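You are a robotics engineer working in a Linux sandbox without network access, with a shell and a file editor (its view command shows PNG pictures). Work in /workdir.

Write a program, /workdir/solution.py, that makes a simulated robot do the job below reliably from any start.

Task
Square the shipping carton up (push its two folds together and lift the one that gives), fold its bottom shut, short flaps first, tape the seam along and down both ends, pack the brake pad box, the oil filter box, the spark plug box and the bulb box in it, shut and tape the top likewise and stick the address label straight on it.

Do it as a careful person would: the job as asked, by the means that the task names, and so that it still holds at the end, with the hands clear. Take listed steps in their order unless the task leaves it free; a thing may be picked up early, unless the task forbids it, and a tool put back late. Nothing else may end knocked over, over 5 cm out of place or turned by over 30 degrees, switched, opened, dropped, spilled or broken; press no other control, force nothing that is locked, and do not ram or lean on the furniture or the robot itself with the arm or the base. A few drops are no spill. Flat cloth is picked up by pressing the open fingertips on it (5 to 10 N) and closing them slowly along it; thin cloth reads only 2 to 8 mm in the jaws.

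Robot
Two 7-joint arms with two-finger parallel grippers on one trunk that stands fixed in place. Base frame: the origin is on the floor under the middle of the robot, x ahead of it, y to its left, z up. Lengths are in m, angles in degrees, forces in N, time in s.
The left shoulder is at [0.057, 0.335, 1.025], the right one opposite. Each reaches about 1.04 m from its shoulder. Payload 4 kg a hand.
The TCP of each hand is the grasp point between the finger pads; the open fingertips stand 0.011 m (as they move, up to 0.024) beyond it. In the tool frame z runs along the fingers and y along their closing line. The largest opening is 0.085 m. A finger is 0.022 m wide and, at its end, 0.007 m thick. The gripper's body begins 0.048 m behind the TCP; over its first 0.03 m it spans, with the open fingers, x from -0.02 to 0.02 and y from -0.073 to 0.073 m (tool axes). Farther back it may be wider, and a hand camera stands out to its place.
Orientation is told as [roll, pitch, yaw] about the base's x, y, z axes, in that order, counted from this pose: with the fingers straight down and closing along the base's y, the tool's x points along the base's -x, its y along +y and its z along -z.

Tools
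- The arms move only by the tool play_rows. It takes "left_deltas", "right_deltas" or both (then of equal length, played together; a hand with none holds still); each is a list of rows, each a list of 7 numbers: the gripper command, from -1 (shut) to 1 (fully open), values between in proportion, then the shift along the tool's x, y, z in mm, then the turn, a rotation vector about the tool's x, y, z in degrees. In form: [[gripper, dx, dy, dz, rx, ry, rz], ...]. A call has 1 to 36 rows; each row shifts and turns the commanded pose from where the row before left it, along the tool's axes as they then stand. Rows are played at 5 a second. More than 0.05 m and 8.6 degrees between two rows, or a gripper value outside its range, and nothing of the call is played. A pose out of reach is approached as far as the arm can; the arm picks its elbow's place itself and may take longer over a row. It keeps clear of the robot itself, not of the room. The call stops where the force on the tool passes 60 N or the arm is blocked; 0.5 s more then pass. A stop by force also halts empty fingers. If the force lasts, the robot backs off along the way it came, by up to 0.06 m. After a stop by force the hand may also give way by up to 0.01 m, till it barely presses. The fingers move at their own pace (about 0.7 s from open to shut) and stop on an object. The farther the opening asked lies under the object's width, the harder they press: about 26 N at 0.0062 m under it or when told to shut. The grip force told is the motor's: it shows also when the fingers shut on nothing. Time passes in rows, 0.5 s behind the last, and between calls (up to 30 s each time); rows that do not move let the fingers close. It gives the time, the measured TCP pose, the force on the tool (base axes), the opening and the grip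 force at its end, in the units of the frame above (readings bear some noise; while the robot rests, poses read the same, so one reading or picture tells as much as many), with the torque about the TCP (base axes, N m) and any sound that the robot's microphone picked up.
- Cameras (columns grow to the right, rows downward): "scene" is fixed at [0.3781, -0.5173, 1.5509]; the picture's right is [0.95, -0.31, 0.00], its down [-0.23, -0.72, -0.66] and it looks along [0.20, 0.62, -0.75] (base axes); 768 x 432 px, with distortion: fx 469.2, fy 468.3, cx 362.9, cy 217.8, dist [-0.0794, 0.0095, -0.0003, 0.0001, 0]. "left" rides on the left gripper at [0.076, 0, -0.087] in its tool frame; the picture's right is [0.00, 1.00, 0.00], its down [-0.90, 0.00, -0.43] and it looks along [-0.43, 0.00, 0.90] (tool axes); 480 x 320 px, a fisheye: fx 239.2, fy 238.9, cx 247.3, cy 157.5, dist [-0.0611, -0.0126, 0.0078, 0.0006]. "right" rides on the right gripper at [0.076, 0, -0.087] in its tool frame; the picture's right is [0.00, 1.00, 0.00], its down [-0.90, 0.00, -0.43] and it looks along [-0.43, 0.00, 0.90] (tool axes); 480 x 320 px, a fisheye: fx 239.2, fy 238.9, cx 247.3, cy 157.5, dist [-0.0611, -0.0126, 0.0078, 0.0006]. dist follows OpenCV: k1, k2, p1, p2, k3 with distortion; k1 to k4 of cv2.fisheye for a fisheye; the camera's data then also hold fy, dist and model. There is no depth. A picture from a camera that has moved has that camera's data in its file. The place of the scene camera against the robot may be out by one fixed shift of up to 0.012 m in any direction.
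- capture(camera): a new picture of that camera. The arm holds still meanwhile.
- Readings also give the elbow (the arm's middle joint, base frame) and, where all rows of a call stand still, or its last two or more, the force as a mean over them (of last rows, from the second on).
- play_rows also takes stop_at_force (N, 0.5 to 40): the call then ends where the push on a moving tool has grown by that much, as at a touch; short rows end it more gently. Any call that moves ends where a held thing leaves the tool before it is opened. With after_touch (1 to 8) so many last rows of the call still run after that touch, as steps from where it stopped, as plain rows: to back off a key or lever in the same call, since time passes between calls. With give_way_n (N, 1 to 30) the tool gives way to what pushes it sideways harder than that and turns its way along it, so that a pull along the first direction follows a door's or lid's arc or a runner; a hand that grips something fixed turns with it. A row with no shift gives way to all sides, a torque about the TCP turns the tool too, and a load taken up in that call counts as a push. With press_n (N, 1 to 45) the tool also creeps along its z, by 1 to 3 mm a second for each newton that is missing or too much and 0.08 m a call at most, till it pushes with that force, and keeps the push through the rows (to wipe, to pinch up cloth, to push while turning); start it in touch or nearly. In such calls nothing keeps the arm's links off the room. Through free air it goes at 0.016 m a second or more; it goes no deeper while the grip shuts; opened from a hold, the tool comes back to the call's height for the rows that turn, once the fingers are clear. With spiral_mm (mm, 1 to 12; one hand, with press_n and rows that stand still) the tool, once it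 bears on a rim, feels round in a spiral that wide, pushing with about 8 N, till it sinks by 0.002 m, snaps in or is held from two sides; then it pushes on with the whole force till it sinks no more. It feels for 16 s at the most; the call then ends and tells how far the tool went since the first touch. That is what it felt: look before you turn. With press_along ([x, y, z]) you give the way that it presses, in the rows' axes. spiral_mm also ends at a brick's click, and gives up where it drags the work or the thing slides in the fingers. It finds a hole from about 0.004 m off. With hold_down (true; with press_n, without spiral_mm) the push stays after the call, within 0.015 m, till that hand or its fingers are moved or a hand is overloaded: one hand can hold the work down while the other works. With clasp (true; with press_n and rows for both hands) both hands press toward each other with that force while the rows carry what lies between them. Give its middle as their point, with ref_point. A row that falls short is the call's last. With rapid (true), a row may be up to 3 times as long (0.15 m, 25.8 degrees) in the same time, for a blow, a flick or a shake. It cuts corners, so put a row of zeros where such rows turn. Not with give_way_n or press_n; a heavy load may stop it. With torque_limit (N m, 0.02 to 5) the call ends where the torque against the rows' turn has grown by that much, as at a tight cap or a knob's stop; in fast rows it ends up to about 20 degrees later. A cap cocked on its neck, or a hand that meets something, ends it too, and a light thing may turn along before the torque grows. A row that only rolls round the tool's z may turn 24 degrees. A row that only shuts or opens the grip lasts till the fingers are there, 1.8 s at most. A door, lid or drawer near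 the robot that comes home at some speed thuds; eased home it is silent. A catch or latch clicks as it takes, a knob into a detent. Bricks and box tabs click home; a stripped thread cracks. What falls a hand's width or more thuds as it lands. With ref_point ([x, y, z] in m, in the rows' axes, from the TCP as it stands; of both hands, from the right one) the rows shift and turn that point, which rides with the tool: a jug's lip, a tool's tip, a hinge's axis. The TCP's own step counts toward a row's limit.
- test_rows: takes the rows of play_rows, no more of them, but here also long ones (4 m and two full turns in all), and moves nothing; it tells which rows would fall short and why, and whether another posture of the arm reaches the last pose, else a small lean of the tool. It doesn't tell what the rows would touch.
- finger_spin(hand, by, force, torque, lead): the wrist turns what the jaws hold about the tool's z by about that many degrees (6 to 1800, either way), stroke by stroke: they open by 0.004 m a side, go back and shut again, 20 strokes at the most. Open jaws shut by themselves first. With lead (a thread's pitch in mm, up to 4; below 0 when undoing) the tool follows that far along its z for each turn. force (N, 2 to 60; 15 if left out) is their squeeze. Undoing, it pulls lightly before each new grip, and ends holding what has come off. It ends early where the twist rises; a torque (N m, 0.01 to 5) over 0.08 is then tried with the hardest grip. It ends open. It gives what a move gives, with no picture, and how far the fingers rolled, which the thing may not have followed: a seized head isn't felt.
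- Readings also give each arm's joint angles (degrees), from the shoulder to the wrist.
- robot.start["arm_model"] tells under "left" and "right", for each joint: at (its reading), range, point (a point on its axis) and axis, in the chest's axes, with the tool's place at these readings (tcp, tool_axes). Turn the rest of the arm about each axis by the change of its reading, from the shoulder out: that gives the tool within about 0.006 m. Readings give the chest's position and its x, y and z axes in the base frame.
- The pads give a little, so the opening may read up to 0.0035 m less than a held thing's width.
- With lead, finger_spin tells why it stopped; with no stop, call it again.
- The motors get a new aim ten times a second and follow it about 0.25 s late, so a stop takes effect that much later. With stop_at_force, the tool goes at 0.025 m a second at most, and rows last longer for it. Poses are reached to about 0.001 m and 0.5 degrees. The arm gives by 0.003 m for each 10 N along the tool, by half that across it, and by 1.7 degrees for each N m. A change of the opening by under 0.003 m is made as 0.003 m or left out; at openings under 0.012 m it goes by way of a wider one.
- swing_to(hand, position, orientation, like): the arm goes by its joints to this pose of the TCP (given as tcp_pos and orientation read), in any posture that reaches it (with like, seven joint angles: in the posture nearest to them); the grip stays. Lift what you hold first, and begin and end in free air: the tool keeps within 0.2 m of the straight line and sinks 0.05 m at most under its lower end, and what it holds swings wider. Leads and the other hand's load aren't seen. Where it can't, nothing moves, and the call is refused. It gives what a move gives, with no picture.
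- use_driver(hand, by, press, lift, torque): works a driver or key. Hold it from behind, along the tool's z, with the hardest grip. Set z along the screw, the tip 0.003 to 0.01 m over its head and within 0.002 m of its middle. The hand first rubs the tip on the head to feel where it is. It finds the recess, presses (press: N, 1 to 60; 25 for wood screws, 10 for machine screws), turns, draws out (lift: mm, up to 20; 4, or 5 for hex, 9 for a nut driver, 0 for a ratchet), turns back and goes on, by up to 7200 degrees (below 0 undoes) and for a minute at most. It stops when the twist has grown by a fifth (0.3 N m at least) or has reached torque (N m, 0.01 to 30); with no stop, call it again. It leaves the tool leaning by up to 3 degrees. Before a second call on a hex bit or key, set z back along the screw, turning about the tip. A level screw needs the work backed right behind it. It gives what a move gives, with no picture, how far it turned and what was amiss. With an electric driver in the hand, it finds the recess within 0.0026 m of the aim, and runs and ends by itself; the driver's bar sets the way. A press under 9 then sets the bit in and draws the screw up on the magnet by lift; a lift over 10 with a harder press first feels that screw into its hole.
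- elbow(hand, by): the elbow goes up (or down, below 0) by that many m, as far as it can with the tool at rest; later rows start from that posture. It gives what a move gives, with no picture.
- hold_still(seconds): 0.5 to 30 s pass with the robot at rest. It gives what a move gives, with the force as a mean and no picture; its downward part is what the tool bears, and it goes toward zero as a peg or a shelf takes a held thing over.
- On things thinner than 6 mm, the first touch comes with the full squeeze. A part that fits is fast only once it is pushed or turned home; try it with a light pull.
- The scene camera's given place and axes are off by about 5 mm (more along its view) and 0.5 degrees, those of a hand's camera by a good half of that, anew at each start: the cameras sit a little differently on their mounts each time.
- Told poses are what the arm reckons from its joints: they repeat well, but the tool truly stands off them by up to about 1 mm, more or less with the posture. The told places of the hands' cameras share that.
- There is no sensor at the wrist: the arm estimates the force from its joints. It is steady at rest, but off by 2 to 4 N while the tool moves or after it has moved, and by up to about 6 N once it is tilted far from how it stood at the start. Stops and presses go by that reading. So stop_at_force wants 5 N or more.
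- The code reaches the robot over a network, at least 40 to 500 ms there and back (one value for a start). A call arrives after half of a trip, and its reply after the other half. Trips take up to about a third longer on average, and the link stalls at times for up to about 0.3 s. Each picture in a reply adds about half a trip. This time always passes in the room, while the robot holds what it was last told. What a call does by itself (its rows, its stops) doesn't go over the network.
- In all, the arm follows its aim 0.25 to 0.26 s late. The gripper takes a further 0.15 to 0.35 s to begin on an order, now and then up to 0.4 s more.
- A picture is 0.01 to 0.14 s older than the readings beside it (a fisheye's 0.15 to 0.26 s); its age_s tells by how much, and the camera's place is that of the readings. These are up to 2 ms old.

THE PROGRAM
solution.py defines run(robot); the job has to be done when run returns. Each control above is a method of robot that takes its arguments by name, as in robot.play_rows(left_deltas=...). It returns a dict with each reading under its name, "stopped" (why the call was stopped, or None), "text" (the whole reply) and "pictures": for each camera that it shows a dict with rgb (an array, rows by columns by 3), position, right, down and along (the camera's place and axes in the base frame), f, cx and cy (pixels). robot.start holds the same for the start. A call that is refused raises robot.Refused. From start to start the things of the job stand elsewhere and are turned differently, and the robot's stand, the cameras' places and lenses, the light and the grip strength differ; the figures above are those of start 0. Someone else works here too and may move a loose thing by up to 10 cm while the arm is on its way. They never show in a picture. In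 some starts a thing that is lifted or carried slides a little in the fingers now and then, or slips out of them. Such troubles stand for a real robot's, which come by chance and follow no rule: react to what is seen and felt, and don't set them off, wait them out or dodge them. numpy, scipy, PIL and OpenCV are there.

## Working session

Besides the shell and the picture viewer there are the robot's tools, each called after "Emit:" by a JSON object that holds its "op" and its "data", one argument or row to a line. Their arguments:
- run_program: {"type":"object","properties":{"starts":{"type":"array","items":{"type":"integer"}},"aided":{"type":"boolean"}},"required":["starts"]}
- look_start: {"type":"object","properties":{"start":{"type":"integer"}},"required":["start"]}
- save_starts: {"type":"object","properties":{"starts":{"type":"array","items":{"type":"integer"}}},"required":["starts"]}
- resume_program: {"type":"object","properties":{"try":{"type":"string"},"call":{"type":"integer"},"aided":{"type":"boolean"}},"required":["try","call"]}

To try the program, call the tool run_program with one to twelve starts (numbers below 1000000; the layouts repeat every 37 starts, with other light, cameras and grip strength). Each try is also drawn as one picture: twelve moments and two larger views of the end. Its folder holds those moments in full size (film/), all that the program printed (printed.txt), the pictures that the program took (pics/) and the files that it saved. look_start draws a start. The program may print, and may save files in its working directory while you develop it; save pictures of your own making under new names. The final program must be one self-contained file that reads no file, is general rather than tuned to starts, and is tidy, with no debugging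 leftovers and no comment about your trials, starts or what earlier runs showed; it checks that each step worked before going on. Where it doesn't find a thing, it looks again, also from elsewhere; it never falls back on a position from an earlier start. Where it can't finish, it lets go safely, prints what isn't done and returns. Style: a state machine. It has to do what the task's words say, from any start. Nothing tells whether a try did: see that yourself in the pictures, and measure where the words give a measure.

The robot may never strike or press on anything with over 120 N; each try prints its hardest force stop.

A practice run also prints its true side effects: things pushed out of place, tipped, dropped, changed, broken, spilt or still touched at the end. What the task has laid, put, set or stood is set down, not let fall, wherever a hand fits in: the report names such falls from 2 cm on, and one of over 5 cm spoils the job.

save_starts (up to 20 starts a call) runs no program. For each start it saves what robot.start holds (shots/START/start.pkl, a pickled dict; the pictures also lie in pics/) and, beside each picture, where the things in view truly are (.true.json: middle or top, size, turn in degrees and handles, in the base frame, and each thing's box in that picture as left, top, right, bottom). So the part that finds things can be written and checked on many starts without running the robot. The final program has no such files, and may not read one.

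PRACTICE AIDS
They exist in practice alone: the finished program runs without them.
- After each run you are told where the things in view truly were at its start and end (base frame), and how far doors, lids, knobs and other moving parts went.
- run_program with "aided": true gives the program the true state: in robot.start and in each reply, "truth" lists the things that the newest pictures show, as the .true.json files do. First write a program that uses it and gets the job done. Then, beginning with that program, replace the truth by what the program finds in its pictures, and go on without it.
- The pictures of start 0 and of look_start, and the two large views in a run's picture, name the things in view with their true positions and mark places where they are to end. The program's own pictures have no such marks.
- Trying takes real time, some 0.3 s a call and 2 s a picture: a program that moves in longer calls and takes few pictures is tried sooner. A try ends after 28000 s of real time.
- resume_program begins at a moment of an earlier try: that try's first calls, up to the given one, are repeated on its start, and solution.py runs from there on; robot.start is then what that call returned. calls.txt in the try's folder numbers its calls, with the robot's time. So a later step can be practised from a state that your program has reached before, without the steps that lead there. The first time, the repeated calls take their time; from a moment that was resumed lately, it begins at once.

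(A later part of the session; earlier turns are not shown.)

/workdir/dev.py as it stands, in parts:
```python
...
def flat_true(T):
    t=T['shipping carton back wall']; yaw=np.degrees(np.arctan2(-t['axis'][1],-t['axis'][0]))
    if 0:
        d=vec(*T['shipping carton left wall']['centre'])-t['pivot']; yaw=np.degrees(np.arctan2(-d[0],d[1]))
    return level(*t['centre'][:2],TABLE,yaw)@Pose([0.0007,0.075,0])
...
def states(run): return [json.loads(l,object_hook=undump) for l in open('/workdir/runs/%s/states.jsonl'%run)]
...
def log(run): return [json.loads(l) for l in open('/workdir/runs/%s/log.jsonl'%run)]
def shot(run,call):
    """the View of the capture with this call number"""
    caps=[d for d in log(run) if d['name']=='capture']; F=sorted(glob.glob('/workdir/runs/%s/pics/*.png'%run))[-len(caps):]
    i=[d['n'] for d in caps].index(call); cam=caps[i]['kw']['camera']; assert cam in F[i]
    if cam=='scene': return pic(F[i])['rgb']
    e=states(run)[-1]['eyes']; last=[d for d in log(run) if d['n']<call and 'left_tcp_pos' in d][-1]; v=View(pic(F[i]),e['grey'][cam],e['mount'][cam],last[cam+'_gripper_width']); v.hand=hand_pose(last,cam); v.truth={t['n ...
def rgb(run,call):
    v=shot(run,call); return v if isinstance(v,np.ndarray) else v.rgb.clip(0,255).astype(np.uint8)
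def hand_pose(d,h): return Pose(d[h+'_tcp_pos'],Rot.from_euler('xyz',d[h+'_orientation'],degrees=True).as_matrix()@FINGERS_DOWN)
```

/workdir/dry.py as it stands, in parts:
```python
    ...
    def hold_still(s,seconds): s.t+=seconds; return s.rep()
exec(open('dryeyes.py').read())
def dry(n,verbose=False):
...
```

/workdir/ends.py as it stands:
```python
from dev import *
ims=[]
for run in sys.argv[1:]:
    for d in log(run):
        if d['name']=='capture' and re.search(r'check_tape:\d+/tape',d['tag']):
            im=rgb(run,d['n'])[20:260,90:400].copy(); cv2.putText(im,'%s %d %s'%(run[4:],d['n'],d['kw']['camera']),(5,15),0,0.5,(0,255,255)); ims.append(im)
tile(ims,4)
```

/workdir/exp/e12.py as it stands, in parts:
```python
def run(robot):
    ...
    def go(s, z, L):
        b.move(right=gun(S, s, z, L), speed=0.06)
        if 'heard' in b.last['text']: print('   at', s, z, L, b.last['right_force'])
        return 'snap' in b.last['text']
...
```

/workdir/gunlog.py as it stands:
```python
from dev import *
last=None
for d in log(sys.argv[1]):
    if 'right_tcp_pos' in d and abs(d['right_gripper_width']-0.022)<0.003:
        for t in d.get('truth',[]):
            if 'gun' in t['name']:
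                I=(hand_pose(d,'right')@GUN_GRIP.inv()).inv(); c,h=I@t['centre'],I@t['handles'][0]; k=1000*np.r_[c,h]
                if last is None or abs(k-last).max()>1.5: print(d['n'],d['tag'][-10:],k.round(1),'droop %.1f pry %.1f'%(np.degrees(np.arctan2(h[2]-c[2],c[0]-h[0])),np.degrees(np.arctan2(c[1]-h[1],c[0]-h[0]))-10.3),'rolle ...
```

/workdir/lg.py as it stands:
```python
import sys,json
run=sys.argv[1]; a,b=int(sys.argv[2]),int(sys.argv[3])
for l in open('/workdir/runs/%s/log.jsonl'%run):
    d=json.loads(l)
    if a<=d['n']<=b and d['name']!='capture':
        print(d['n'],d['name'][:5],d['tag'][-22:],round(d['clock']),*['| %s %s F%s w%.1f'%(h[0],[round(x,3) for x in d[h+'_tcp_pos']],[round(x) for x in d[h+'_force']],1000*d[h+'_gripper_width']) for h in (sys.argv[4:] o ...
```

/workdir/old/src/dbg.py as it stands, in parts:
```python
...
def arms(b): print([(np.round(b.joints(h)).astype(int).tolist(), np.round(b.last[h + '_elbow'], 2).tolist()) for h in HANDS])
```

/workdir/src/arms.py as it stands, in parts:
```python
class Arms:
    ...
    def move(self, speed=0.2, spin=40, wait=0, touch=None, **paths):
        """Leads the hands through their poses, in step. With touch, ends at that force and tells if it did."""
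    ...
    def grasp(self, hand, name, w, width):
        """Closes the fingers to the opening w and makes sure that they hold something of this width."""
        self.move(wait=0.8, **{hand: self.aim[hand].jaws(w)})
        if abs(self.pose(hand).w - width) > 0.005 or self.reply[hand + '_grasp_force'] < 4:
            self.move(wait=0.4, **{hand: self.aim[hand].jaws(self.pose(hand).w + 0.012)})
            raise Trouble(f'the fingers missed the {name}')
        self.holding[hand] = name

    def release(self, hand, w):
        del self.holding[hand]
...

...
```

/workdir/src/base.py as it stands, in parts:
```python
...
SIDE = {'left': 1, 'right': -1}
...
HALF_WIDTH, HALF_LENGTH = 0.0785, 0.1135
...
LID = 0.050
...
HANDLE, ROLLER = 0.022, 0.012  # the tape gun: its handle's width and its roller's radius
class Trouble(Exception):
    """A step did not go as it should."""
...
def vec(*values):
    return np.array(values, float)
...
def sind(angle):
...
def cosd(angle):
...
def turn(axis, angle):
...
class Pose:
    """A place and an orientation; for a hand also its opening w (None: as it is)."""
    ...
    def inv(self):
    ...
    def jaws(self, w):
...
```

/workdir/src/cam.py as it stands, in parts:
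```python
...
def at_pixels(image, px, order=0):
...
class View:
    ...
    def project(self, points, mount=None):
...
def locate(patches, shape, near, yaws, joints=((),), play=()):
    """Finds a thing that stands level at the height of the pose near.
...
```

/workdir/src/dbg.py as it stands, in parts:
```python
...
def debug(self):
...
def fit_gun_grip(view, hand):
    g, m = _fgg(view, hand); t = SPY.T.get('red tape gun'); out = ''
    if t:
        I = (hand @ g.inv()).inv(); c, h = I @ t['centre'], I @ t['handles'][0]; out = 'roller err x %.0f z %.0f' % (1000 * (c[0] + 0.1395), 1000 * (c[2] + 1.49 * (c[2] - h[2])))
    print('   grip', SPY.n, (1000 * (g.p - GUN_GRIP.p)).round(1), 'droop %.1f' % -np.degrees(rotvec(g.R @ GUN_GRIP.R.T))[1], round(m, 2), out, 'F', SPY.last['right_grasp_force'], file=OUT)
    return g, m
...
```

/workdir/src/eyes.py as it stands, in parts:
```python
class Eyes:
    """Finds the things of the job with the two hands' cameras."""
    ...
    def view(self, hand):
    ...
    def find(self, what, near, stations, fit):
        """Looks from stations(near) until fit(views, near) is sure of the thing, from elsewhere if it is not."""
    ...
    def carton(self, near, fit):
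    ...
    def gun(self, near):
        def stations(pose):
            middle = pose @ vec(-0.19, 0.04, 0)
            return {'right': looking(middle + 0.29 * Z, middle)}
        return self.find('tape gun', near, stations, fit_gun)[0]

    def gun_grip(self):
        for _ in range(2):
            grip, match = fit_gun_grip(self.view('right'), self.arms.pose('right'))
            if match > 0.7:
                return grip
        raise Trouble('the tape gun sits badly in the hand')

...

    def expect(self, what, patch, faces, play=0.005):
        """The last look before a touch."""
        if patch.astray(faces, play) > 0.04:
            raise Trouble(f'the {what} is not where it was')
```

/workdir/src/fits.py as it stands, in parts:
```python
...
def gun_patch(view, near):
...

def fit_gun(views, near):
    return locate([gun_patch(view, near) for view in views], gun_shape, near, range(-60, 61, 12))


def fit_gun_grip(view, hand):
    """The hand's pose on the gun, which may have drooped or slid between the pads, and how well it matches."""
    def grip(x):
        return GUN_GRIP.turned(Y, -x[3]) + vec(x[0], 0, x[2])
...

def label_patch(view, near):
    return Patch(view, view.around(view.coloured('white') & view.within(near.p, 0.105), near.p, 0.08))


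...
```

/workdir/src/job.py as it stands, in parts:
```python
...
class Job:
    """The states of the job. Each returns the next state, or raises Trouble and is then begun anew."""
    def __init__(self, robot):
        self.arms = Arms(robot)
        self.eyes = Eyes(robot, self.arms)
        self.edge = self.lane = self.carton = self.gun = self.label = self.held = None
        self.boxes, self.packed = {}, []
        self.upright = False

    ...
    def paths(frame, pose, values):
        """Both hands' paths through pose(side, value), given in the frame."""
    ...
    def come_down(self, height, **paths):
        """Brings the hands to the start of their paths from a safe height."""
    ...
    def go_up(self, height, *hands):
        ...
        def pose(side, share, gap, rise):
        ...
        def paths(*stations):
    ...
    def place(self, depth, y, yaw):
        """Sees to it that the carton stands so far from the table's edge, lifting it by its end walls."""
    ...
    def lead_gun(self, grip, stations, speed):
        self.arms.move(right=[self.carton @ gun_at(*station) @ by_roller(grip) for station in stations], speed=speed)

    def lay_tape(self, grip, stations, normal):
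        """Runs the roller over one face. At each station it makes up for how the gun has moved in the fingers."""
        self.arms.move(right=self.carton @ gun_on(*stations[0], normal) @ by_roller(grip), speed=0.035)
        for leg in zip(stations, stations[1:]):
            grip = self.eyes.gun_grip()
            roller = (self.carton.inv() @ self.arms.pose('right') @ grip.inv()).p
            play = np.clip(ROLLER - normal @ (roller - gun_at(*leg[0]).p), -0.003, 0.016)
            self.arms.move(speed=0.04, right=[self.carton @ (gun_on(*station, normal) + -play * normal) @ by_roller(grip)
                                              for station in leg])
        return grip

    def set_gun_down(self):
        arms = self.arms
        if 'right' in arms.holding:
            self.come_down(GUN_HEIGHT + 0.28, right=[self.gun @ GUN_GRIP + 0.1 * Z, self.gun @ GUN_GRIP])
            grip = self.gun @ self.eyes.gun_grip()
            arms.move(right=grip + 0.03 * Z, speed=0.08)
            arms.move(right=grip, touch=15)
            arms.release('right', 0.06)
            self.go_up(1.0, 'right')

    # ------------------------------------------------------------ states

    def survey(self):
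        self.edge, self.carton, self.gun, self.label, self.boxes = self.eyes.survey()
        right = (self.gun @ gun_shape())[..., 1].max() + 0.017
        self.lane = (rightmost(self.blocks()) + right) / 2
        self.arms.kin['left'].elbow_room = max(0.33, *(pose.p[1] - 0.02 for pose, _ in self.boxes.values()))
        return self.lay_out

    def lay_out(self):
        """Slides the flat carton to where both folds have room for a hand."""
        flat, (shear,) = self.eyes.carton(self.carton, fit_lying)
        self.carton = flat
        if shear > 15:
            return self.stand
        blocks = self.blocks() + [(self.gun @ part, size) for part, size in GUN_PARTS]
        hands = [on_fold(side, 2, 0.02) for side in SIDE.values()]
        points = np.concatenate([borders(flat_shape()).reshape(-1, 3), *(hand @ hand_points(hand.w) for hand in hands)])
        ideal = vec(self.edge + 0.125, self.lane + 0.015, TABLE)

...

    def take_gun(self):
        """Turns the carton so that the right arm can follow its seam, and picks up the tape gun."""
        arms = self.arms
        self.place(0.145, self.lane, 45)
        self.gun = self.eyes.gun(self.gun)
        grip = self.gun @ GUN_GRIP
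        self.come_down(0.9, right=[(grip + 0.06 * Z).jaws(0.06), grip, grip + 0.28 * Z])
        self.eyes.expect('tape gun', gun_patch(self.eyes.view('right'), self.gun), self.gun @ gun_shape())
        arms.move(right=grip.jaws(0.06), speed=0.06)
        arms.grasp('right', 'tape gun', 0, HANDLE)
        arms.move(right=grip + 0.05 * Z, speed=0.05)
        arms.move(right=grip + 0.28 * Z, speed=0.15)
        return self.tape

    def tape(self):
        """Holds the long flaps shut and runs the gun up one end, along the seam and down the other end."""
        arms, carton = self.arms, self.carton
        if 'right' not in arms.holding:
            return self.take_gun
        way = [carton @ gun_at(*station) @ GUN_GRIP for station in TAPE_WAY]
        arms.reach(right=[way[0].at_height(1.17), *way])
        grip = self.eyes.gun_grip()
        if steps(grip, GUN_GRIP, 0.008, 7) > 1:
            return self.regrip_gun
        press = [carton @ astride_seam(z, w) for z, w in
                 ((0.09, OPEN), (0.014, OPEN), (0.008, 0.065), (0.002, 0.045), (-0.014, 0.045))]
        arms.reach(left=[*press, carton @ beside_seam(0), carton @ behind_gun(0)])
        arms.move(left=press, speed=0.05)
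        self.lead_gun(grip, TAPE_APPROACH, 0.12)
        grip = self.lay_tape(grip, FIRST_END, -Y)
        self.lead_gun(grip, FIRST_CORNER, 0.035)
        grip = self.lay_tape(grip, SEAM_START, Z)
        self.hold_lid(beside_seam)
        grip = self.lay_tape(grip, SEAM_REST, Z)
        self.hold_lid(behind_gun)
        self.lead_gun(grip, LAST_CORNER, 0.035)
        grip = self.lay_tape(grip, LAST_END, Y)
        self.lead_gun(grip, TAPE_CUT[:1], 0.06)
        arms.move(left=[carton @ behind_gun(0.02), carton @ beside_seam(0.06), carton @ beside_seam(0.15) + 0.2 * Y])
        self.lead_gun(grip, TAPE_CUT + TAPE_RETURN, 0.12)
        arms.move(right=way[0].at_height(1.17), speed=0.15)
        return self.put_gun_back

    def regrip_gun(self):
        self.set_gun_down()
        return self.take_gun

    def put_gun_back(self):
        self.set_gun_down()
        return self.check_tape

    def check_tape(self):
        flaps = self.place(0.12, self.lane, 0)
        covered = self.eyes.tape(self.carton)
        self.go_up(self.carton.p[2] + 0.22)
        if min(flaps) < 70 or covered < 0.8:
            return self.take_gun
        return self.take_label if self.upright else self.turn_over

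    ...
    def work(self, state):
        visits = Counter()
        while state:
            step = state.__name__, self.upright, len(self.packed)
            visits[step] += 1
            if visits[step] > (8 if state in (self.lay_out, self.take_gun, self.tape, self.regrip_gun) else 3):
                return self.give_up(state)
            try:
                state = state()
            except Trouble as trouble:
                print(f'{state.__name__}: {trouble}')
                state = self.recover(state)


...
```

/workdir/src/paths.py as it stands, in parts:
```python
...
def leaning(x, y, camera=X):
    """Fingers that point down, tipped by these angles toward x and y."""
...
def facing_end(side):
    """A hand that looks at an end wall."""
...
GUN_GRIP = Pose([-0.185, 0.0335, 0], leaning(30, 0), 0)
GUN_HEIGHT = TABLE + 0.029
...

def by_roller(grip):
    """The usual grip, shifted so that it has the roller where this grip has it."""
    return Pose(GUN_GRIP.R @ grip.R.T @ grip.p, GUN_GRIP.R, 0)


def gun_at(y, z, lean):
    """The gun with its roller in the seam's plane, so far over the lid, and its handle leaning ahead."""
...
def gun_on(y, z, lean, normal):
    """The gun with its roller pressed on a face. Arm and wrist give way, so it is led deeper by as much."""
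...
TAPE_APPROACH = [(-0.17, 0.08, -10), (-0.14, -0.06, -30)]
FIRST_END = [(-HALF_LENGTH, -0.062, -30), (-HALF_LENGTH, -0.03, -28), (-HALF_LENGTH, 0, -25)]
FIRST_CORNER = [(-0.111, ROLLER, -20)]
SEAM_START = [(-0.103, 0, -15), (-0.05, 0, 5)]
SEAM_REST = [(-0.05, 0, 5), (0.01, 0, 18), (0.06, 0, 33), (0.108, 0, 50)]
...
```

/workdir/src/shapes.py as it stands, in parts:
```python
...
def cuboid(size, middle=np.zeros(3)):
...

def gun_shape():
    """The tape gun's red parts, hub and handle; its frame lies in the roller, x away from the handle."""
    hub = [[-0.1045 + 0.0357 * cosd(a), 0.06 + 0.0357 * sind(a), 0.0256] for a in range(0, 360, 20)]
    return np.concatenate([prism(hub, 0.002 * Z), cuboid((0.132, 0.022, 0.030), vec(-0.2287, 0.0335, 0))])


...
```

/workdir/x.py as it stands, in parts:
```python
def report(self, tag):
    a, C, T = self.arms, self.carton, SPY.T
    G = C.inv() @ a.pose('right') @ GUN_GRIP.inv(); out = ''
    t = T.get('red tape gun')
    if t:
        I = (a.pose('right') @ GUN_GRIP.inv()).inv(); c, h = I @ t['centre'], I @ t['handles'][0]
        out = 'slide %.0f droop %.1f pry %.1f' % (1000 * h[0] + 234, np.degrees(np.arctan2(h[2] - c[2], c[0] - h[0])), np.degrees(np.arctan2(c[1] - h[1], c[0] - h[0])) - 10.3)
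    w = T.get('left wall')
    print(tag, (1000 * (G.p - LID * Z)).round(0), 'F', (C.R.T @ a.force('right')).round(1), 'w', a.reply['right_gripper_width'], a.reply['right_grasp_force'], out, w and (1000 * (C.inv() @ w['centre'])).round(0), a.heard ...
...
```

```bash
cd /workdir && for r in 17; do echo == $r; python3 tl.py 053_start$r | grep -v -e ' -17[0-9]\.' -e ' -169\.' -e ' -3[0-9][0-9]\.' -e '^carton' -e cap; done; for r in 17 9 11 12; do grep -e grip -e TROUBLE runs/053_start$r/out.txt | sed 's/ *grip //; s/roller err//; s/ F .*//; s/  */ /g' | cut -c1-120 | tr '\n' ';'; echo; echo; done; python3 gunlog.py 053_start11; python3 ends.py 053_start17 053_start9 053_start11 053_start12
```

```text
== 17
78 roller [  -2. -140.  -62.] Fr [-0.1  0.5 -2. ] Fl [ 1.6  4.8 23.3] 
79 roller [  -3. -121.  -59.] Fr [-1.3 -6.8 -2.2] Fl [ 1.7  4.7 22.8] 
81 roller [  -2. -118.  -28.] Fr [-2.9 -6.6 -2.9] Fl [ 1.4  5.1 23.6] rip
83 roller [  -1. -114.    2.] Fr [-0.5 -5.5 -2.8] Fl [ 1.6  5.  23. ] rip
84 roller [  -0. -112.   11.] Fr [-1.2 -4.1 -1.5] Fl [ 1.6  4.5 22.8] rip
85 roller [   1. -113.   10.] Fr [-1.5 -7.1  8.1] Fl [ 1.8  4.6 22.9] 
87 roller [  2. -49.  10.] Fr [-1.4 -3.3  4.8] Fl [ 1.9  4.6 22.6] rip, rip
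88 roller [  1. -46.  10.] Fr [-2.  -0.4 -0.1] Fl [4.2 1.4 1.7] 
89 roller [ -0. -53.  10.] Fr [-3.  -1.4  4.4] Fl [ 0.4  4.9 17.7] 
90 roller [ -0. -53.  10.] Fr [-3.1 -1.4  4.7] Fl [ 0.4  5.2 18. ] 
92 roller [ 0.  6. 10.] Fr [-2.4 -2.4  6.5] Fl [ 0.6  5.6 18.4] rip, rip
94 roller [-2. 57.  9.] Fr [-1.2 -2.8  5.6] Fl [ 0.4  5.7 18.2] rip
96 roller [ -1. 106.   5.] Fr [-1.1 -1.9  6.1] Fl [ 0.9  5.7 17.9] rip, rip
97 roller [ -1. 106.   5.] Fr [-1.1 -2.3  6.7] Fl [ 0.4  5.6 18. ] 
98 roller [ -0. 124. -10.] Fr [-0.2 -1.6 -1.7] Fl [ 0.4  4.  14.9] 
99 roller [ -1. 116. -11.] Fr [-1.1  2.3 -0.5] Fl [ 1.6  0.9 14.4] rip
101 roller [ -2. 109. -29.] Fr [-1.4  2.5 -2.7] Fl [ 2.  -0.6 12. ] rip
103 roller [  4. 102. -60.] Fr [-1.7  2.  -2.6] Fl [ 1.3 -0.4 13.5] rip
104 roller [  3. 137. -64.] Fr [-0.7 -1.3 -2.6] Fl [ 1.8 -0.8 13.9] 
105 roller [  3. 137. -64.] Fr [-0.9 -1.3 -2. ] Fl [2.6 1.5 1.4] 
106 roller [   3. -131.   66.] Fr [-0.8 -1.3 -3.2] Fl [2.9 1.5 1.4] snap
75 [ 2.7 0. -0.9] droop 1.9 0.94 x 0 z 2;80 [2.9 0. 1.2] droop 0.7 0.94 x 1 z -1;82 [2.9 0. 3.4] droop -0.3 0.93 x -0 z -1;86 [2.4 0. 0.7] droop 0.2 0.94 x 0 z 2;91 [ 2.7 0. -0.3] droop 0.5 0.92 x 1 z 3;93 [ 3.8 0. -1.4] droop 1.3 0.9 x 1 z 5;95 [ 3.5 0. -1.3] droop 0.6 0.87 x 0 z 0;100 [ 3.4 0. -3.6] droop 2.1 0.79 x 1 z 3;102 [ 1.2 0. -3.3] droop -0.1 0.78 x 0 z 2;115 [-1.9 0. -2.6] droop 11.5 0.88 x 1 z 2;

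86 [ 1.5 0. -0.7] droop 2.4 0.92 x 1 z 4;91 [ 2.1 0. -1.9] droop 3.3 0.9 x 1 z 4;93 [1.6 0. 1. ] droop 1.5 0.9 x -1 z 1;97 [1.3 0. 0.2] droop 1.1 0.91 x -0 z 1;102 [5.4 0. 0.8] droop -2.4 0.85 x 1 z 3;104 [6.1 0. 3.6] droop -8.1 0.86 x 0 z -1;106 [7.2 0. 2.7] droop -10.5 0.87 x 1 z 3;111 [7.5 0. 8.3] droop -18.6 0.81 x -1 z -4;114 [6.9 0. 5.3] droop -18.5 0.83 x -1 z -0;123 [7.9 0. 6.9] droop -18.1 0.88 x -2 z -3;

88 [ 0.5 0. -0.6] droop 0.6 0.92 x 0 z 1;93 [ 0.4 0. -0.5] droop 0.4 0.92 x -0 z 1;95 [ 1. 0. -0.1] droop 0.1 0.92 x -1 z 1;99 [0.6 0. 0.1] droop -0.5 0.92 x -1 z 2;104 [ 0.9 0. -1.2] droop -0.0 0.91 x 0 z 2;106 [ 1. 0. -1.9] droop 0.4 0.89 x -0 z 4;108 [ 1.1 0. -2.2] droop 0.6 0.86 x -0 z 2;113 [-0.1 0. -2.2] droop 1.1 0.82 x 0 z 3;116 [-0.4 0. -2.5] droop 0.5 0.75 x 0 z 2;TROUBLE 125 the tape gun slipped out of the fingers [('put_gun_back', 1285), ('set_gun_down', 1147), ('come_down', 1070);

96 [ 0.7 0. -1.8] droop 1.5 0.95 x 0 z 2;101 [ 0.2 0. -0.2] droop 0.5 0.93 x -1 z -2;103 [0.2 0. 0.1] droop 0.3 0.93 x -0 z 1;107 [ 0.7 0. -1. ] droop 0.6 0.94 x 0 z -0;111 [ 5.1 0. -3. ] droop -1.5 0.93 x 1 z 4;113 [ 1.5 0. 14.1] droop -15.4 0.82 x -4 z -14;115 [5.4 0. 3.7] droop -12.2 0.86 x -1 z 0;121 [6.3 0. 7. ] droop -21.1 0.82 x -2 z -2;123 [6.3 0. 6.9] droop -23.4 0.82 x -2 z -5;137 [7. 0. 3.1] droop -18.7 0.94 x -1 z 1;

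82 e_gun:1246 [-141.6   50.4   -0.1 -235.    33.4   -0.1] droop 0.0 pry -0.0 roller z -0 0.022 183.9
87 /tape:1257 [-140.    50.7    0.5 -233.5   33.6    1.1] droop 0.4 pry 0.1 roller z -0 0.022 199.7
96 _tape:1140 [-140.8   52.9    0.6 -233.2   31.7    0.2] droop -0.2 pry 2.6 roller z 1 0.0229 215.0
97 d_gun:1131 [-140.1   51.5    0.5 -233.7   33.7    0.8] droop 0.2 pry 0.5 roller z 0 0.022 216.3
98 _tape:1135 [-140.6   51.3    1.  -234.3   33.7   -0.8] droop -1.1 pry 0.3 roller z 4 0.022 217.6
109 _tape:1140 [-140.7   51.5    1.1 -234.    31.6   -0.5] droop -1.0 pry 1.8 roller z 3 0.0223 240.9
111 d_gun:1131 [-140.6   50.2    1.1 -234.    33.2    0.5] droop -0.4 pry 0.0 roller z 2 0.022 246.0
114 _tape:1140 [-138.9   49.2    0.7 -233.8   35.1    0.5] droop -0.1 pry -1.9 roller z 1 0.0223 250.2
122 d_gun:1131 [-139.8   50.8    0.5 -233.4   33.8    0.6] droop 0.0 pry -0.0 roller z 0 0.022 268.9
```

View /workdir/v/a.png

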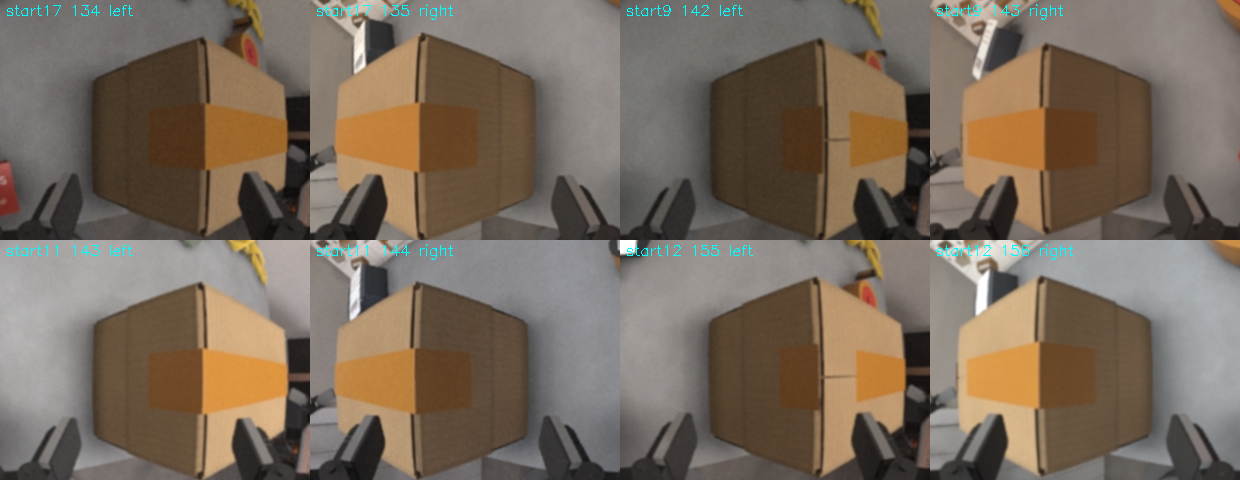

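```bash
cd /workdir && cat > tl.py <<'E'
from dev import *
run=sys.argv[1]; a,b=map(int,sys.argv[2:4])
C=[s for s in states(run) if s['state']=='tape' and s['call']<=a][-1]['job']['carton']
for d in log(run):
    if not a<=d['n']<=b or 'right_tcp_pos' not in d or d['name'] in('capture','refused'): continue
    H=hand_pose(d,'right'); G=C.inv()@H@GUN_GRIP.inv(); out=''
    T={t['name']:t for t in d.get('truth',[])}; t=T.get('red tape gun')
    if t:
        I=(H@GUN_GRIP.inv()).inv(); c,h=I@t['centre'],I@t['handles'][0]; rz=1000*(c[2]+1.49*(c[2]-h[2]))
        out='slide %.0f droop %.1f pry %.1f lat %.0f'%(1000*c[0]+140.5,np.degrees(np.arctan2(h[2]-c[2],c[0]-h[0])),np.degrees(np.arctan2(c[1]-h[1],c[0]-h[0]))-10.3,1000*G.p[0]-rz)
    w=T.get('shipping carton left wall')
    print(d['n'],(1000*(G.p-LID*Z)).round().astype(int),'F',(C.R.T@d['right_force']).round(1),out,d['right_gripper_width'],w and (1000*(C.inv()@w['centre'])).round().astype(int)[:2],re.sub(r'[^a-z0-9, ]','',str(d.get('heard') or ''))[:40])
E
python3 tl.py 053_start9 89 115;  python3 tl.py 053_start12 99 116; grep -B2 -A6 TROUBLE runs/053_start11/out.txt | cut -c1-200; python3 lg.py 053_start11 122 127 right
```

```text
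89 [  -7 -138  -61] F [-1.4  2.6 -4.9] slide -0 droop 1.6 pry 0.7 lat -3 0.022 [  1 112] 
90 [  -8 -122  -59] F [-0.4 -2.5 -5.8] slide -1 droop 2.0 pry 1.3 lat -3 0.0224 [  1 112] 
92 [  -9 -119  -28] F [ 0.3 -2.1 -5.3] slide -1 droop 2.1 pry 2.8 lat -4 0.0228 [  1 112] rip
94 [  -6 -116    2] F [-0.8 -2.2 -5.7] slide -0 droop 1.4 pry 3.5 lat -2 0.0232 [  1 112] rip
95 [  -6 -111   11] F [-0.5  1.5 -3.1] slide -0 droop 0.6 pry 1.4 lat -6 0.0224 [  1 112] rip
96 [  -5 -113    9] F [ 0.4 -2.3  3.5] slide -0 droop 0.9 pry 1.3 lat -3 0.0224 [  1 112] 
98 [ -3 -49   8] F [1.1 3.7 1.5] slide -3 droop -3.6 pry -0.9 lat -13 0.022 [ -1 112] rip
99 [ -3 -48   8] F [ 0.1  3.7 -2.5] slide -4 droop -3.6 pry -0.5 lat -13 0.022 [ -1 112] 
100 [ -3 -49   8] F [0.5 3.6 3.9] slide -3 droop -4.0 pry -0.5 lat -14 0.022 [ -1 112] 
101 [ -3 -49   8] F [1.2 3.9 0.9] slide -3 droop -3.6 pry -0.3 lat -13 0.022 [ -1 112] 
103 [8 6 7] F [1.7 0.6 3.3] slide -5 droop -7.3 pry 0.5 lat -13 0.022 [  1 112] rip, rip
105 [20 55  6] F [1.  2.6 3.7] slide -6 droop -11.6 pry 0.3 lat -13 0.022 [  1 112] rip
107 [ 28 102   2] F [0.9 0.9 2. ] slide -8 droop -14.3 pry 1.8 lat -12 0.0224 [  1 112] rip
108 [ 28 102   2] F [1.1 0.7 1.6] slide -8 droop -14.3 pry 1.8 lat -12 0.0224 [  1 112] 
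109 [ 30 121 -14] F [ 1.3  2.6 -4.5] slide -7 droop -15.1 pry 0.8 lat -13 0.022 [  1 112] 
110 [ 29 112 -14] F [ 1.3  7.5 -6.6] slide -7 droop -15.8 pry -0.1 lat -15 0.022 [  0 106] 
112 [ 48 106 -19] F [-0.1  5.9 -4.9] slide -7 droop -17.7 pry -2.0 lat -2 0.0228 [  0 106] snap, rip
113 [ 49 106 -34] F [ 1.   7.6 -4.7] slide -8 droop -17.9 pry -2.2 lat -2 0.0228 [  0 106] 
115 [ 53 103 -65] F [ 0.8 11.5 -2.4] slide -8 droop -18.9 pry -4.1 lat -1 0.0236 [  0 106] rip, snap
99 [  -4 -140  -62] F [ 0.4  2.  -4.7] slide 1 droop 0.2 pry 0.3 lat -3 0.0218 [  1 112] 
100 [  -5 -124  -59] F [ 1.  -5.  -5.4] slide 1 droop 1.1 pry 0.7 lat -1 0.0218 [  1 112] 
102 [  -3 -122  -27] F [-1.6 -3.  -6. ] slide 1 droop 0.6 pry 0.7 lat -1 0.0222 [  1 112] rip
104 [   0 -114    9] F [ 1.1 -3.   2.3] slide 0 droop 0.0 pry 1.6 lat 1 0.0222 [  2 113] rip
105 [  -1 -110   13] F [-0.3 -0.3 -4.3] slide 0 droop -0.1 pry 0.6 lat -2 0.0218 [  2 113] 
106 [  -1 -114    8] F [ 1.2 -2.1  0.4] slide 0 droop 0.3 pry 0.9 lat 0 0.0218 [  2 113] 
108 [  1 -49   9] F [-2.   0.7  3.9] slide -3 droop -5.0 pry -0.1 lat -13 0.0218 [  1 112] rip
109 [  1 -48   9] F [-1.7  0.7  5.2] slide -3 droop -5.0 pry -0.0 lat -13 0.0218 [  1 113] 
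110 [  0 -48   9] F [-1.9  0.9  1. ] slide -3 droop -4.9 pry 0.2 lat -14 0.0218 [  1 113] 
112 [8 9 9] F [-1.5 -0.5  6.3] slide -4 droop -7.1 pry -0.0 lat -13 0.0218 [  2 113] rip
114 [33 33  9] F [ -2.4 -23.5   3.3] slide -6 droop -12.0 pry 1.2 lat -2 0.0222 [  4 112] rip, rip, rip
116 [ 34 109  -1] F [-1.7  0.7 -6.7] slide -7 droop -19.0 pry 0.4 lat -20 0.0218 [  4 109] 
# put_gun_back call 123 t 270.0
  ! 125 work:1417/state:1497/put_gun_back:1285/set_gun_down:1147 heard: thud | stopped in row 9 (right hand): the held thing left the tool
TROUBLE 125 the tape gun slipped out of the fingers [('put_gun_back', 1285), ('set_gun_down', 1147), ('come_down', 1070)]
# put_gun_back call 127 t 281.6
# check_tape call 127 t 281.6
   see 130 carton [0.6218, -0.07, 0.8643, 44.5317] [84.95 89.93 86.11 90.27] 0.91 | true [0.6215, -0.0695, 0.864] 44.6 Kbf=90.3 fbf=90.3 lbf=90 lw=90 rbf=90
   see 141 carton [0.5981, -0.062, 0.8643, 0.0103] [86.3  90.17 86.12 89.8 ] 0.96 | true [0.598, -0.061, 0.864] 0.0 Kbf=90.3 fbf=90.2 lbf=90 lw=90 rbf=90
# turn_over call 145 t 319.8
# end call 145 t 319.8
122 play_ ape:1276/lead_gun:1131 269 | r [0.749, -0.204, 1.161] F[0, -4, -6] w22.0 snap
123 play_ 7/state:1497/tape:1277 270 | r [0.781, -0.238, 1.169] F[-1, -2, -7] w22.0 
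124 play_ 1285/set_gun_down:1147 275 | r [0.627, -0.408, 1.048] F[1, -2, -5] w22.0 
125 play_ 1285/set_gun_down:1147 278 | r [0.627, -0.408, 0.868] F[1, -2, 0] w0.0 thud
126 play_ work:1420/recover:1403 279 | r [0.627, -0.408, 0.868] F[1, -2, 0] w0.0 
127 play_ work:1420/recover:1403 282 | r [0.611, -0.411, 1.05] F[0, 0, -3] w0.0 
```

View /workdir/runs/053_start11/film.png

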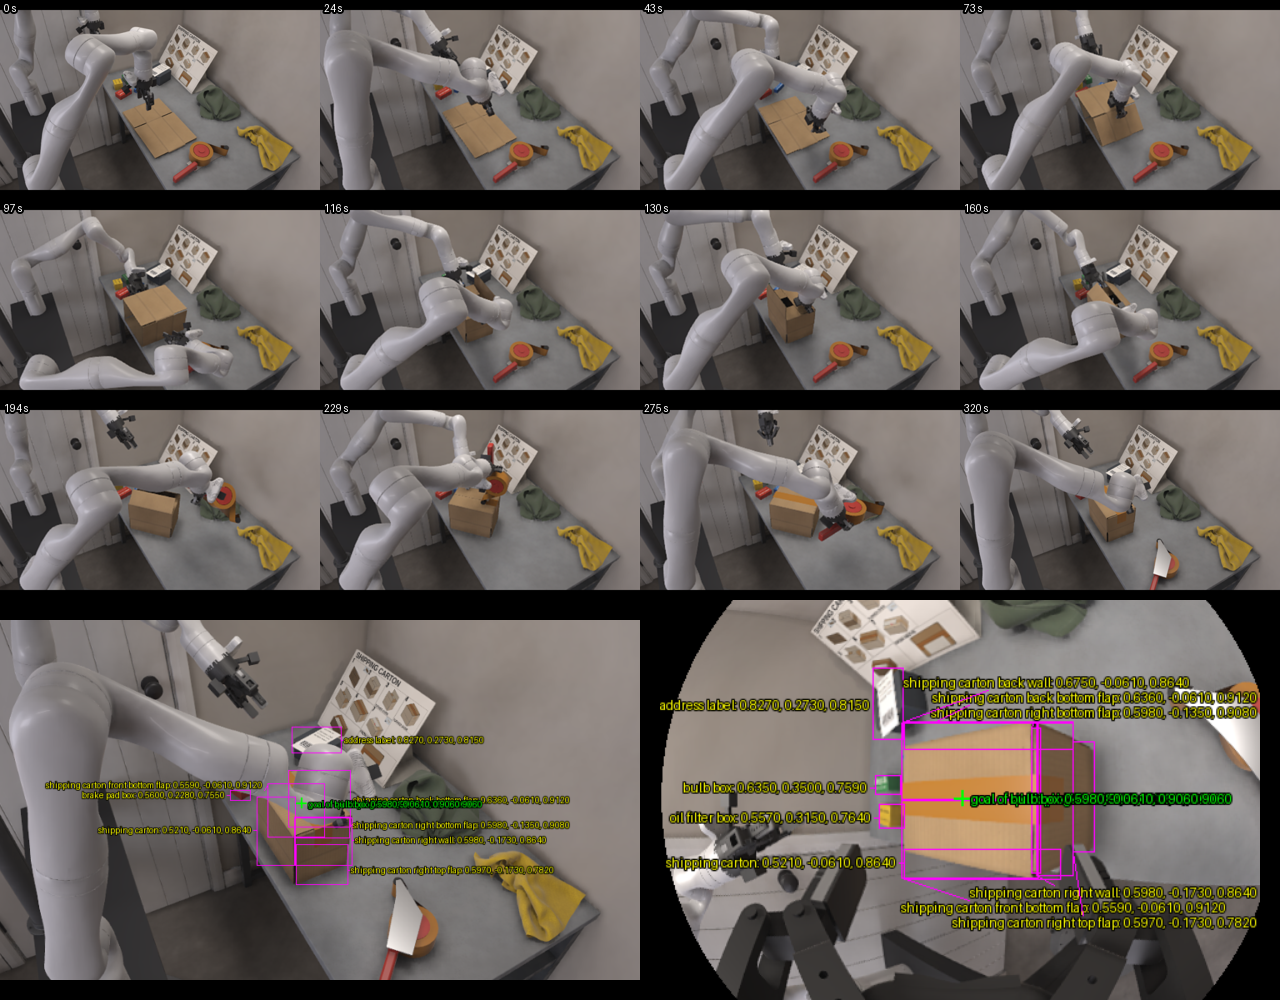

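```bash
cd /workdir && python3 - <<'E'
s=open('src/fits.py').read()
s=s.replace('''def label_patch(''','''def taped_spots(view, carton, side):
    """For spots on half of the seam and down one end: whether they are redder than the board beside them."""
    line = [(0, side * y, LID) for y in np.arange(0.005, 0.1, 0.015)]
    line += [(0, side * HALF_LENGTH, LID - z) for z in (0.012, 0.022, 0.032)]
    redness = np.log(cv2.blur(view.rgb[..., 0] / view.rgb[..., 2], (5, 5)))
    across = at_pixels(redness, view.project(carton @ (vec(*line)[:, None] + np.outer([-0.012, 0.012, -0.05, 0.05], X))))
    return across[:, :2].max(1) - across[:, 2:].max(1)


def label_patch(''')
open('src/fits.py','w').write(s)
E
cat > t.py <<'E'
from dev import *
for run in sorted(glob.glob('runs/05[023]*')):
    run=run[5:]
    for d in log(run):
        if d['name']=='capture' and re.search(r'check_tape:\d+/tape',d['tag']):
            C=[s for s in states(run) if s['call']>=d['n']][0]['job']['carton']
            print(run,d['n'],d['kw']['camera'][0],(100*taped_spots(shot(run,d['n']),C,SIDE[d['kw']['camera']])).astype(int))
E
python3 t.py
```

```text
050_start10 127 l [76 78 77 76 75 75 74 57 56 53]
050_start10 128 r [64 66 67 66 65 66 66 -3  0 -1]
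050_start10 342 l [77 76 76 77 76 73 75  0  0  0]
050_start10 343 r [65 67 67 66 66 66 67 44 39 39]
050_start32 125 l [79 78 77 77 76 75 76 -2  0  0]
050_start32 126 r [65 66 66 66 66 66 66 47 46 44]
050_start8 137 l [77 76 76 75 73 75 73 -1  0  0]
050_start8 138 r [64 65 64 65 65 65 65 -1  0  0]
050_start8 349 l [78 78 78 76 77 75 75  0  0  0]
050_start8 350 r [64 65 66 66 67 66 66  0  0 -1]
050_start9 127 l [81 77 81 81 78 78 30  0  0  0]
050_start9 128 r [65 65 66 66 66 67 67 -3  0  0]
050_start9 319 l [79 31  1  0  0  0  0  0  0  2]
050_start9 320 r [67 67 66 66 66 66 66 45 24  0]
052_start11 127 l [ 0  0  0  0  0  0  0  0 -1  0]
052_start11 128 r [ 0  0 13 64 67 65 67 52 47 45]
052_start17 124 l [76 77 75 74 76 75 74  0 -2 -2]
052_start17 125 r [63 64 64 64 65 66 66 49 46 44]
052_start9 136 l [84 83 56 -1 -1  0  0 57 56 51]
052_start9 137 r [66 67 67 67 67 66 68 57 56 56]
053_start11 143 l [75 75 72 74 70 71 71 52 50 49]
053_start11 144 r [63 66 66 67 66 66 67 49 45 45]
053_start12 155 l [79 77 78 74  1  0  0 48 45 46]
053_start12 156 r [64 64 64 65 66 67 67 49 46 44]
053_start17 134 l [78 80 77 76 74 76 75 54 52 51]
053_start17 135 r [64 67 66 65 66 66 66 49 49 45]
053_start9 142 l [82 81 81 80 80  4  0 56 57 49]
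053_start9 143 r [65 66 67 66 68 67 67 59 55 53]
```

```bash
cd /workdir && python3 - <<'E'
s=open('src/fits.py').read()
s=s.replace("(0.012, 0.022, 0.032)","(0.012, 0.03, 0.047)").replace("return across[:, :2].max(1) - across[:, 2:].max(1)","return across[:, :2].max(1) - across[:, 2:].max(1) > 0.2")
s=s.replace('''def fit_gun(views, near):
    return locate([gun_patch(view, near) for view in views], gun_shape, near, range(-60, 61, 12))
''','''def fit_gun(views, near):
    """Also tells whether the gun lies on its face, so that only its handle shows red."""
    patches = [gun_patch(view, near) for view in views]
    fits = [locate(patches, shape, near, range(-84, 85, 12)) for shape in (gun_shape, handle_shape)]
    on_face = bool(fits[1][2] > fits[0][2])
    return fits[on_face][0], on_face, fits[on_face][2]
''')
open('src/fits.py','w').write(s)
s=open('src/shapes.py').read()
s=s.replace('''def gun_shape():''','''def handle_shape():
    return cuboid((0.132, HANDLE, 0.030), vec(-0.2287, 0.0335, 0))


def gun_shape():''').replace("cuboid((0.132, 0.022, 0.030), vec(-0.2287, 0.0335, 0))])","handle_shape()])")
open('src/shapes.py','w').write(s)
s=open('src/eyes.py').read()
s=s.replace("return self.find('tape gun', near, stations, fit_gun)[0]","return self.find('tape gun', near, stations, fit_gun)")
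a=s.index('    def tape('); b=s.index('    def expect')
s=s[:a]+'''    def taped(self, carton):
        """Whether tape covers all of the seam and runs down both ends."""
        views = self.views(**{hand: carton @ facing_end(side) for hand, side in SIDE.items()})
        return all(taped_spots(view, carton, side).all() for view, side in zip(views, SIDE.values()))

'''+s[b:]
s=s.replace("if match > 0.7:","if match > 0.6:")
open('src/eyes.py','w').write(s)
s=open('src/paths.py').read()
s=s.replace("FIRST_CORNER = [(-0.111, ROLLER, -20)]","FIRST_CORNER = [(-0.112, 0.013, -20), (-0.101, 0.014, -12)]")
s=s.replace("SEAM_START = [(-0.103, 0, -15),","SEAM_START = [(-0.097, 0, -10),")
s=s.replace("(-HALF_LENGTH, 0, -25)]","(-HALF_LENGTH, -0.005, -25)]")
s=s.replace('''def by_roller(''','''def by_tail(slope, roll):
    """The right hand on the end of the handle, the gun sloping down to its roller; roll turns the hand on itself."""
    return Pose([-0.272 * cosd(slope), GUN_GRIP.p[1], 0.272 * sind(slope)], leaning(40, 0) @ turn(Z, roll))


def by_roller(''')
open('src/paths.py','w').write(s)
s=open('src/job.py').read()
a=s.index('    def lay_tape'); b=s.index('    # ------------------------------------------------------------ states')
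s=s[:a]+'''    def lay_tape(self, grip, stations, normal):
        """Runs the roller over one face. At each station it makes up for how the gun has moved in the fingers."""
        def hand(station, deeper):
            return self.carton @ (gun_on(*station, normal) + -deeper * normal) @ grip

        self.arms.move(right=hand(stations[0], 0), speed=0.035)
        for here, there in zip(stations, stations[1:]):
            seen, lifted = by_roller(self.eyes.gun_grip()), []
            if np.linalg.norm(seen.p - grip.p) > 0.009:
                lifted.append(hand(here, -0.012))
                grip = seen
                lifted.append(hand(here, -0.012))
            roller = (self.carton.inv() @ self.arms.pose('right') @ grip.inv()).p
            play = np.clip(ROLLER - normal @ (roller - gun_at(*here).p), -0.003, 0.016)
            self.arms.move(right=[*lifted, hand(here, play), hand(there, play)], speed=0.04)
        return grip

    def grasp_gun(self, grip, way):
        self.come_down(0.9, right=[(grip + 0.06 * Z).jaws(0.06), grip, *way])
        self.eyes.expect('tape gun', gun_patch(self.eyes.view('right'), self.gun), self.gun @ gun_shape())
        self.arms.move(right=grip.jaws(0.06), speed=0.06)
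        self.arms.grasp('right', 'tape gun', 0, HANDLE)

    def lift_gun(self):
        """Picks the gun up. One that has fallen on its face is first hung by its tail and turned over."""
        self.gun, on_face = self.eyes.gun(self.gun)
        if on_face:
            way = [*(self.gun @ by_tail(slope, 0) for slope in range(10, 61, 10)),
                   *(self.gun_home @ by_tail(60, roll) + 0.06 * Z for roll in (0, 90, 180)),
                   *(self.gun_home @ by_tail(slope, 180) for slope in range(60, -1, -10))]
            self.grasp_gun(self.gun @ by_tail(0, 0), way)
            self.arms.move(right=way, speed=0.08)
            self.let_go_of_gun()
            raise Trouble('the tape gun had fallen on its face')
        grip = self.gun @ GUN_GRIP
        self.grasp_gun(grip, [grip + 0.28 * Z])
        self.arms.move(right=grip + 0.05 * Z, speed=0.05)
        self.arms.move(right=grip + 0.28 * Z, speed=0.15)

    def set_gun_down(self):
        self.come_down(GUN_HEIGHT + 0.28, right=[self.gun_home @ GUN_GRIP + 0.1 * Z, self.gun_home @ GUN_GRIP])
        grip = self.gun_home @ self.eyes.gun_grip()
        self.arms.move(right=grip + 0.03 * Z, speed=0.08)
        self.arms.move(right=grip, touch=15)
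        self.let_go_of_gun()

    def let_go_of_gun(self):
        self.arms.release('right', 0.06)
        self.gun = self.gun_home
        self.go_up(1.0, 'right')

'''+s[b:]
s=s.replace("gun_at(*station) @ by_roller(grip) for","gun_at(*station) @ grip for")
a=s.index('    def take_gun'); b=s.index('    def tape(')
s=s[:a]+'''    def take_gun(self):
        """Turns the carton so that the right arm can follow its seam, and picks up the tape gun."""
        self.place(0.145, self.lane, 45)
        self.lift_gun()
        return self.tape

'''+s[b:]
s=s.replace('''            return self.regrip_gun
''','''            self.set_gun_down()
            return self.take_gun
        grip = by_roller(grip)
''')
s=s.replace('''    def regrip_gun(self):
        self.set_gun_down()
        return self.take_gun

    def put_gun_back(self):
        self.set_gun_down()
''','''    def put_gun_back(self):
        if 'right' in self.arms.holding:
            self.set_gun_down()
''')
s=s.replace(", self.regrip_gun)",")")
s=s.replace("""        flaps = self.place(0.12, self.lane, 0)
        covered = self.eyes.tape(self.carton)
""","""        self.place(0.12, self.lane, 0)
        taped = self.eyes.taped(self.carton)
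""").replace("if min(flaps) < 70 or covered < 0.8:","if not taped:")
s=s.replace("self.gun = self.label =","self.gun = self.gun_home = self.label =")
s=s.replace("        right = (self.gun @","        self.gun_home = self.gun\n        right = (self.gun @")
open('src/job.py','w').write(s)
s=open('dryeyes.py').read()
s=s.replace("def tape(self","def taped(self")
open('dryeyes.py','w').write(s)
E
cat > x.py <<'E'
def lay_out(self):
    g = Eyes.gun
    for k in range(2):
        Eyes.gun = lambda s, near: (g(s, near)[0], True)
        try: self.lift_gun()
        except Trouble as e: print(e)
        self.eyes.debug()
    g(self.eyes, self.gun)
Job.lay_out = lay_out
E
python3 mk.py extra=x.py; python3 dry.py 11
```

```text
== 11 t=684  swings 10
```

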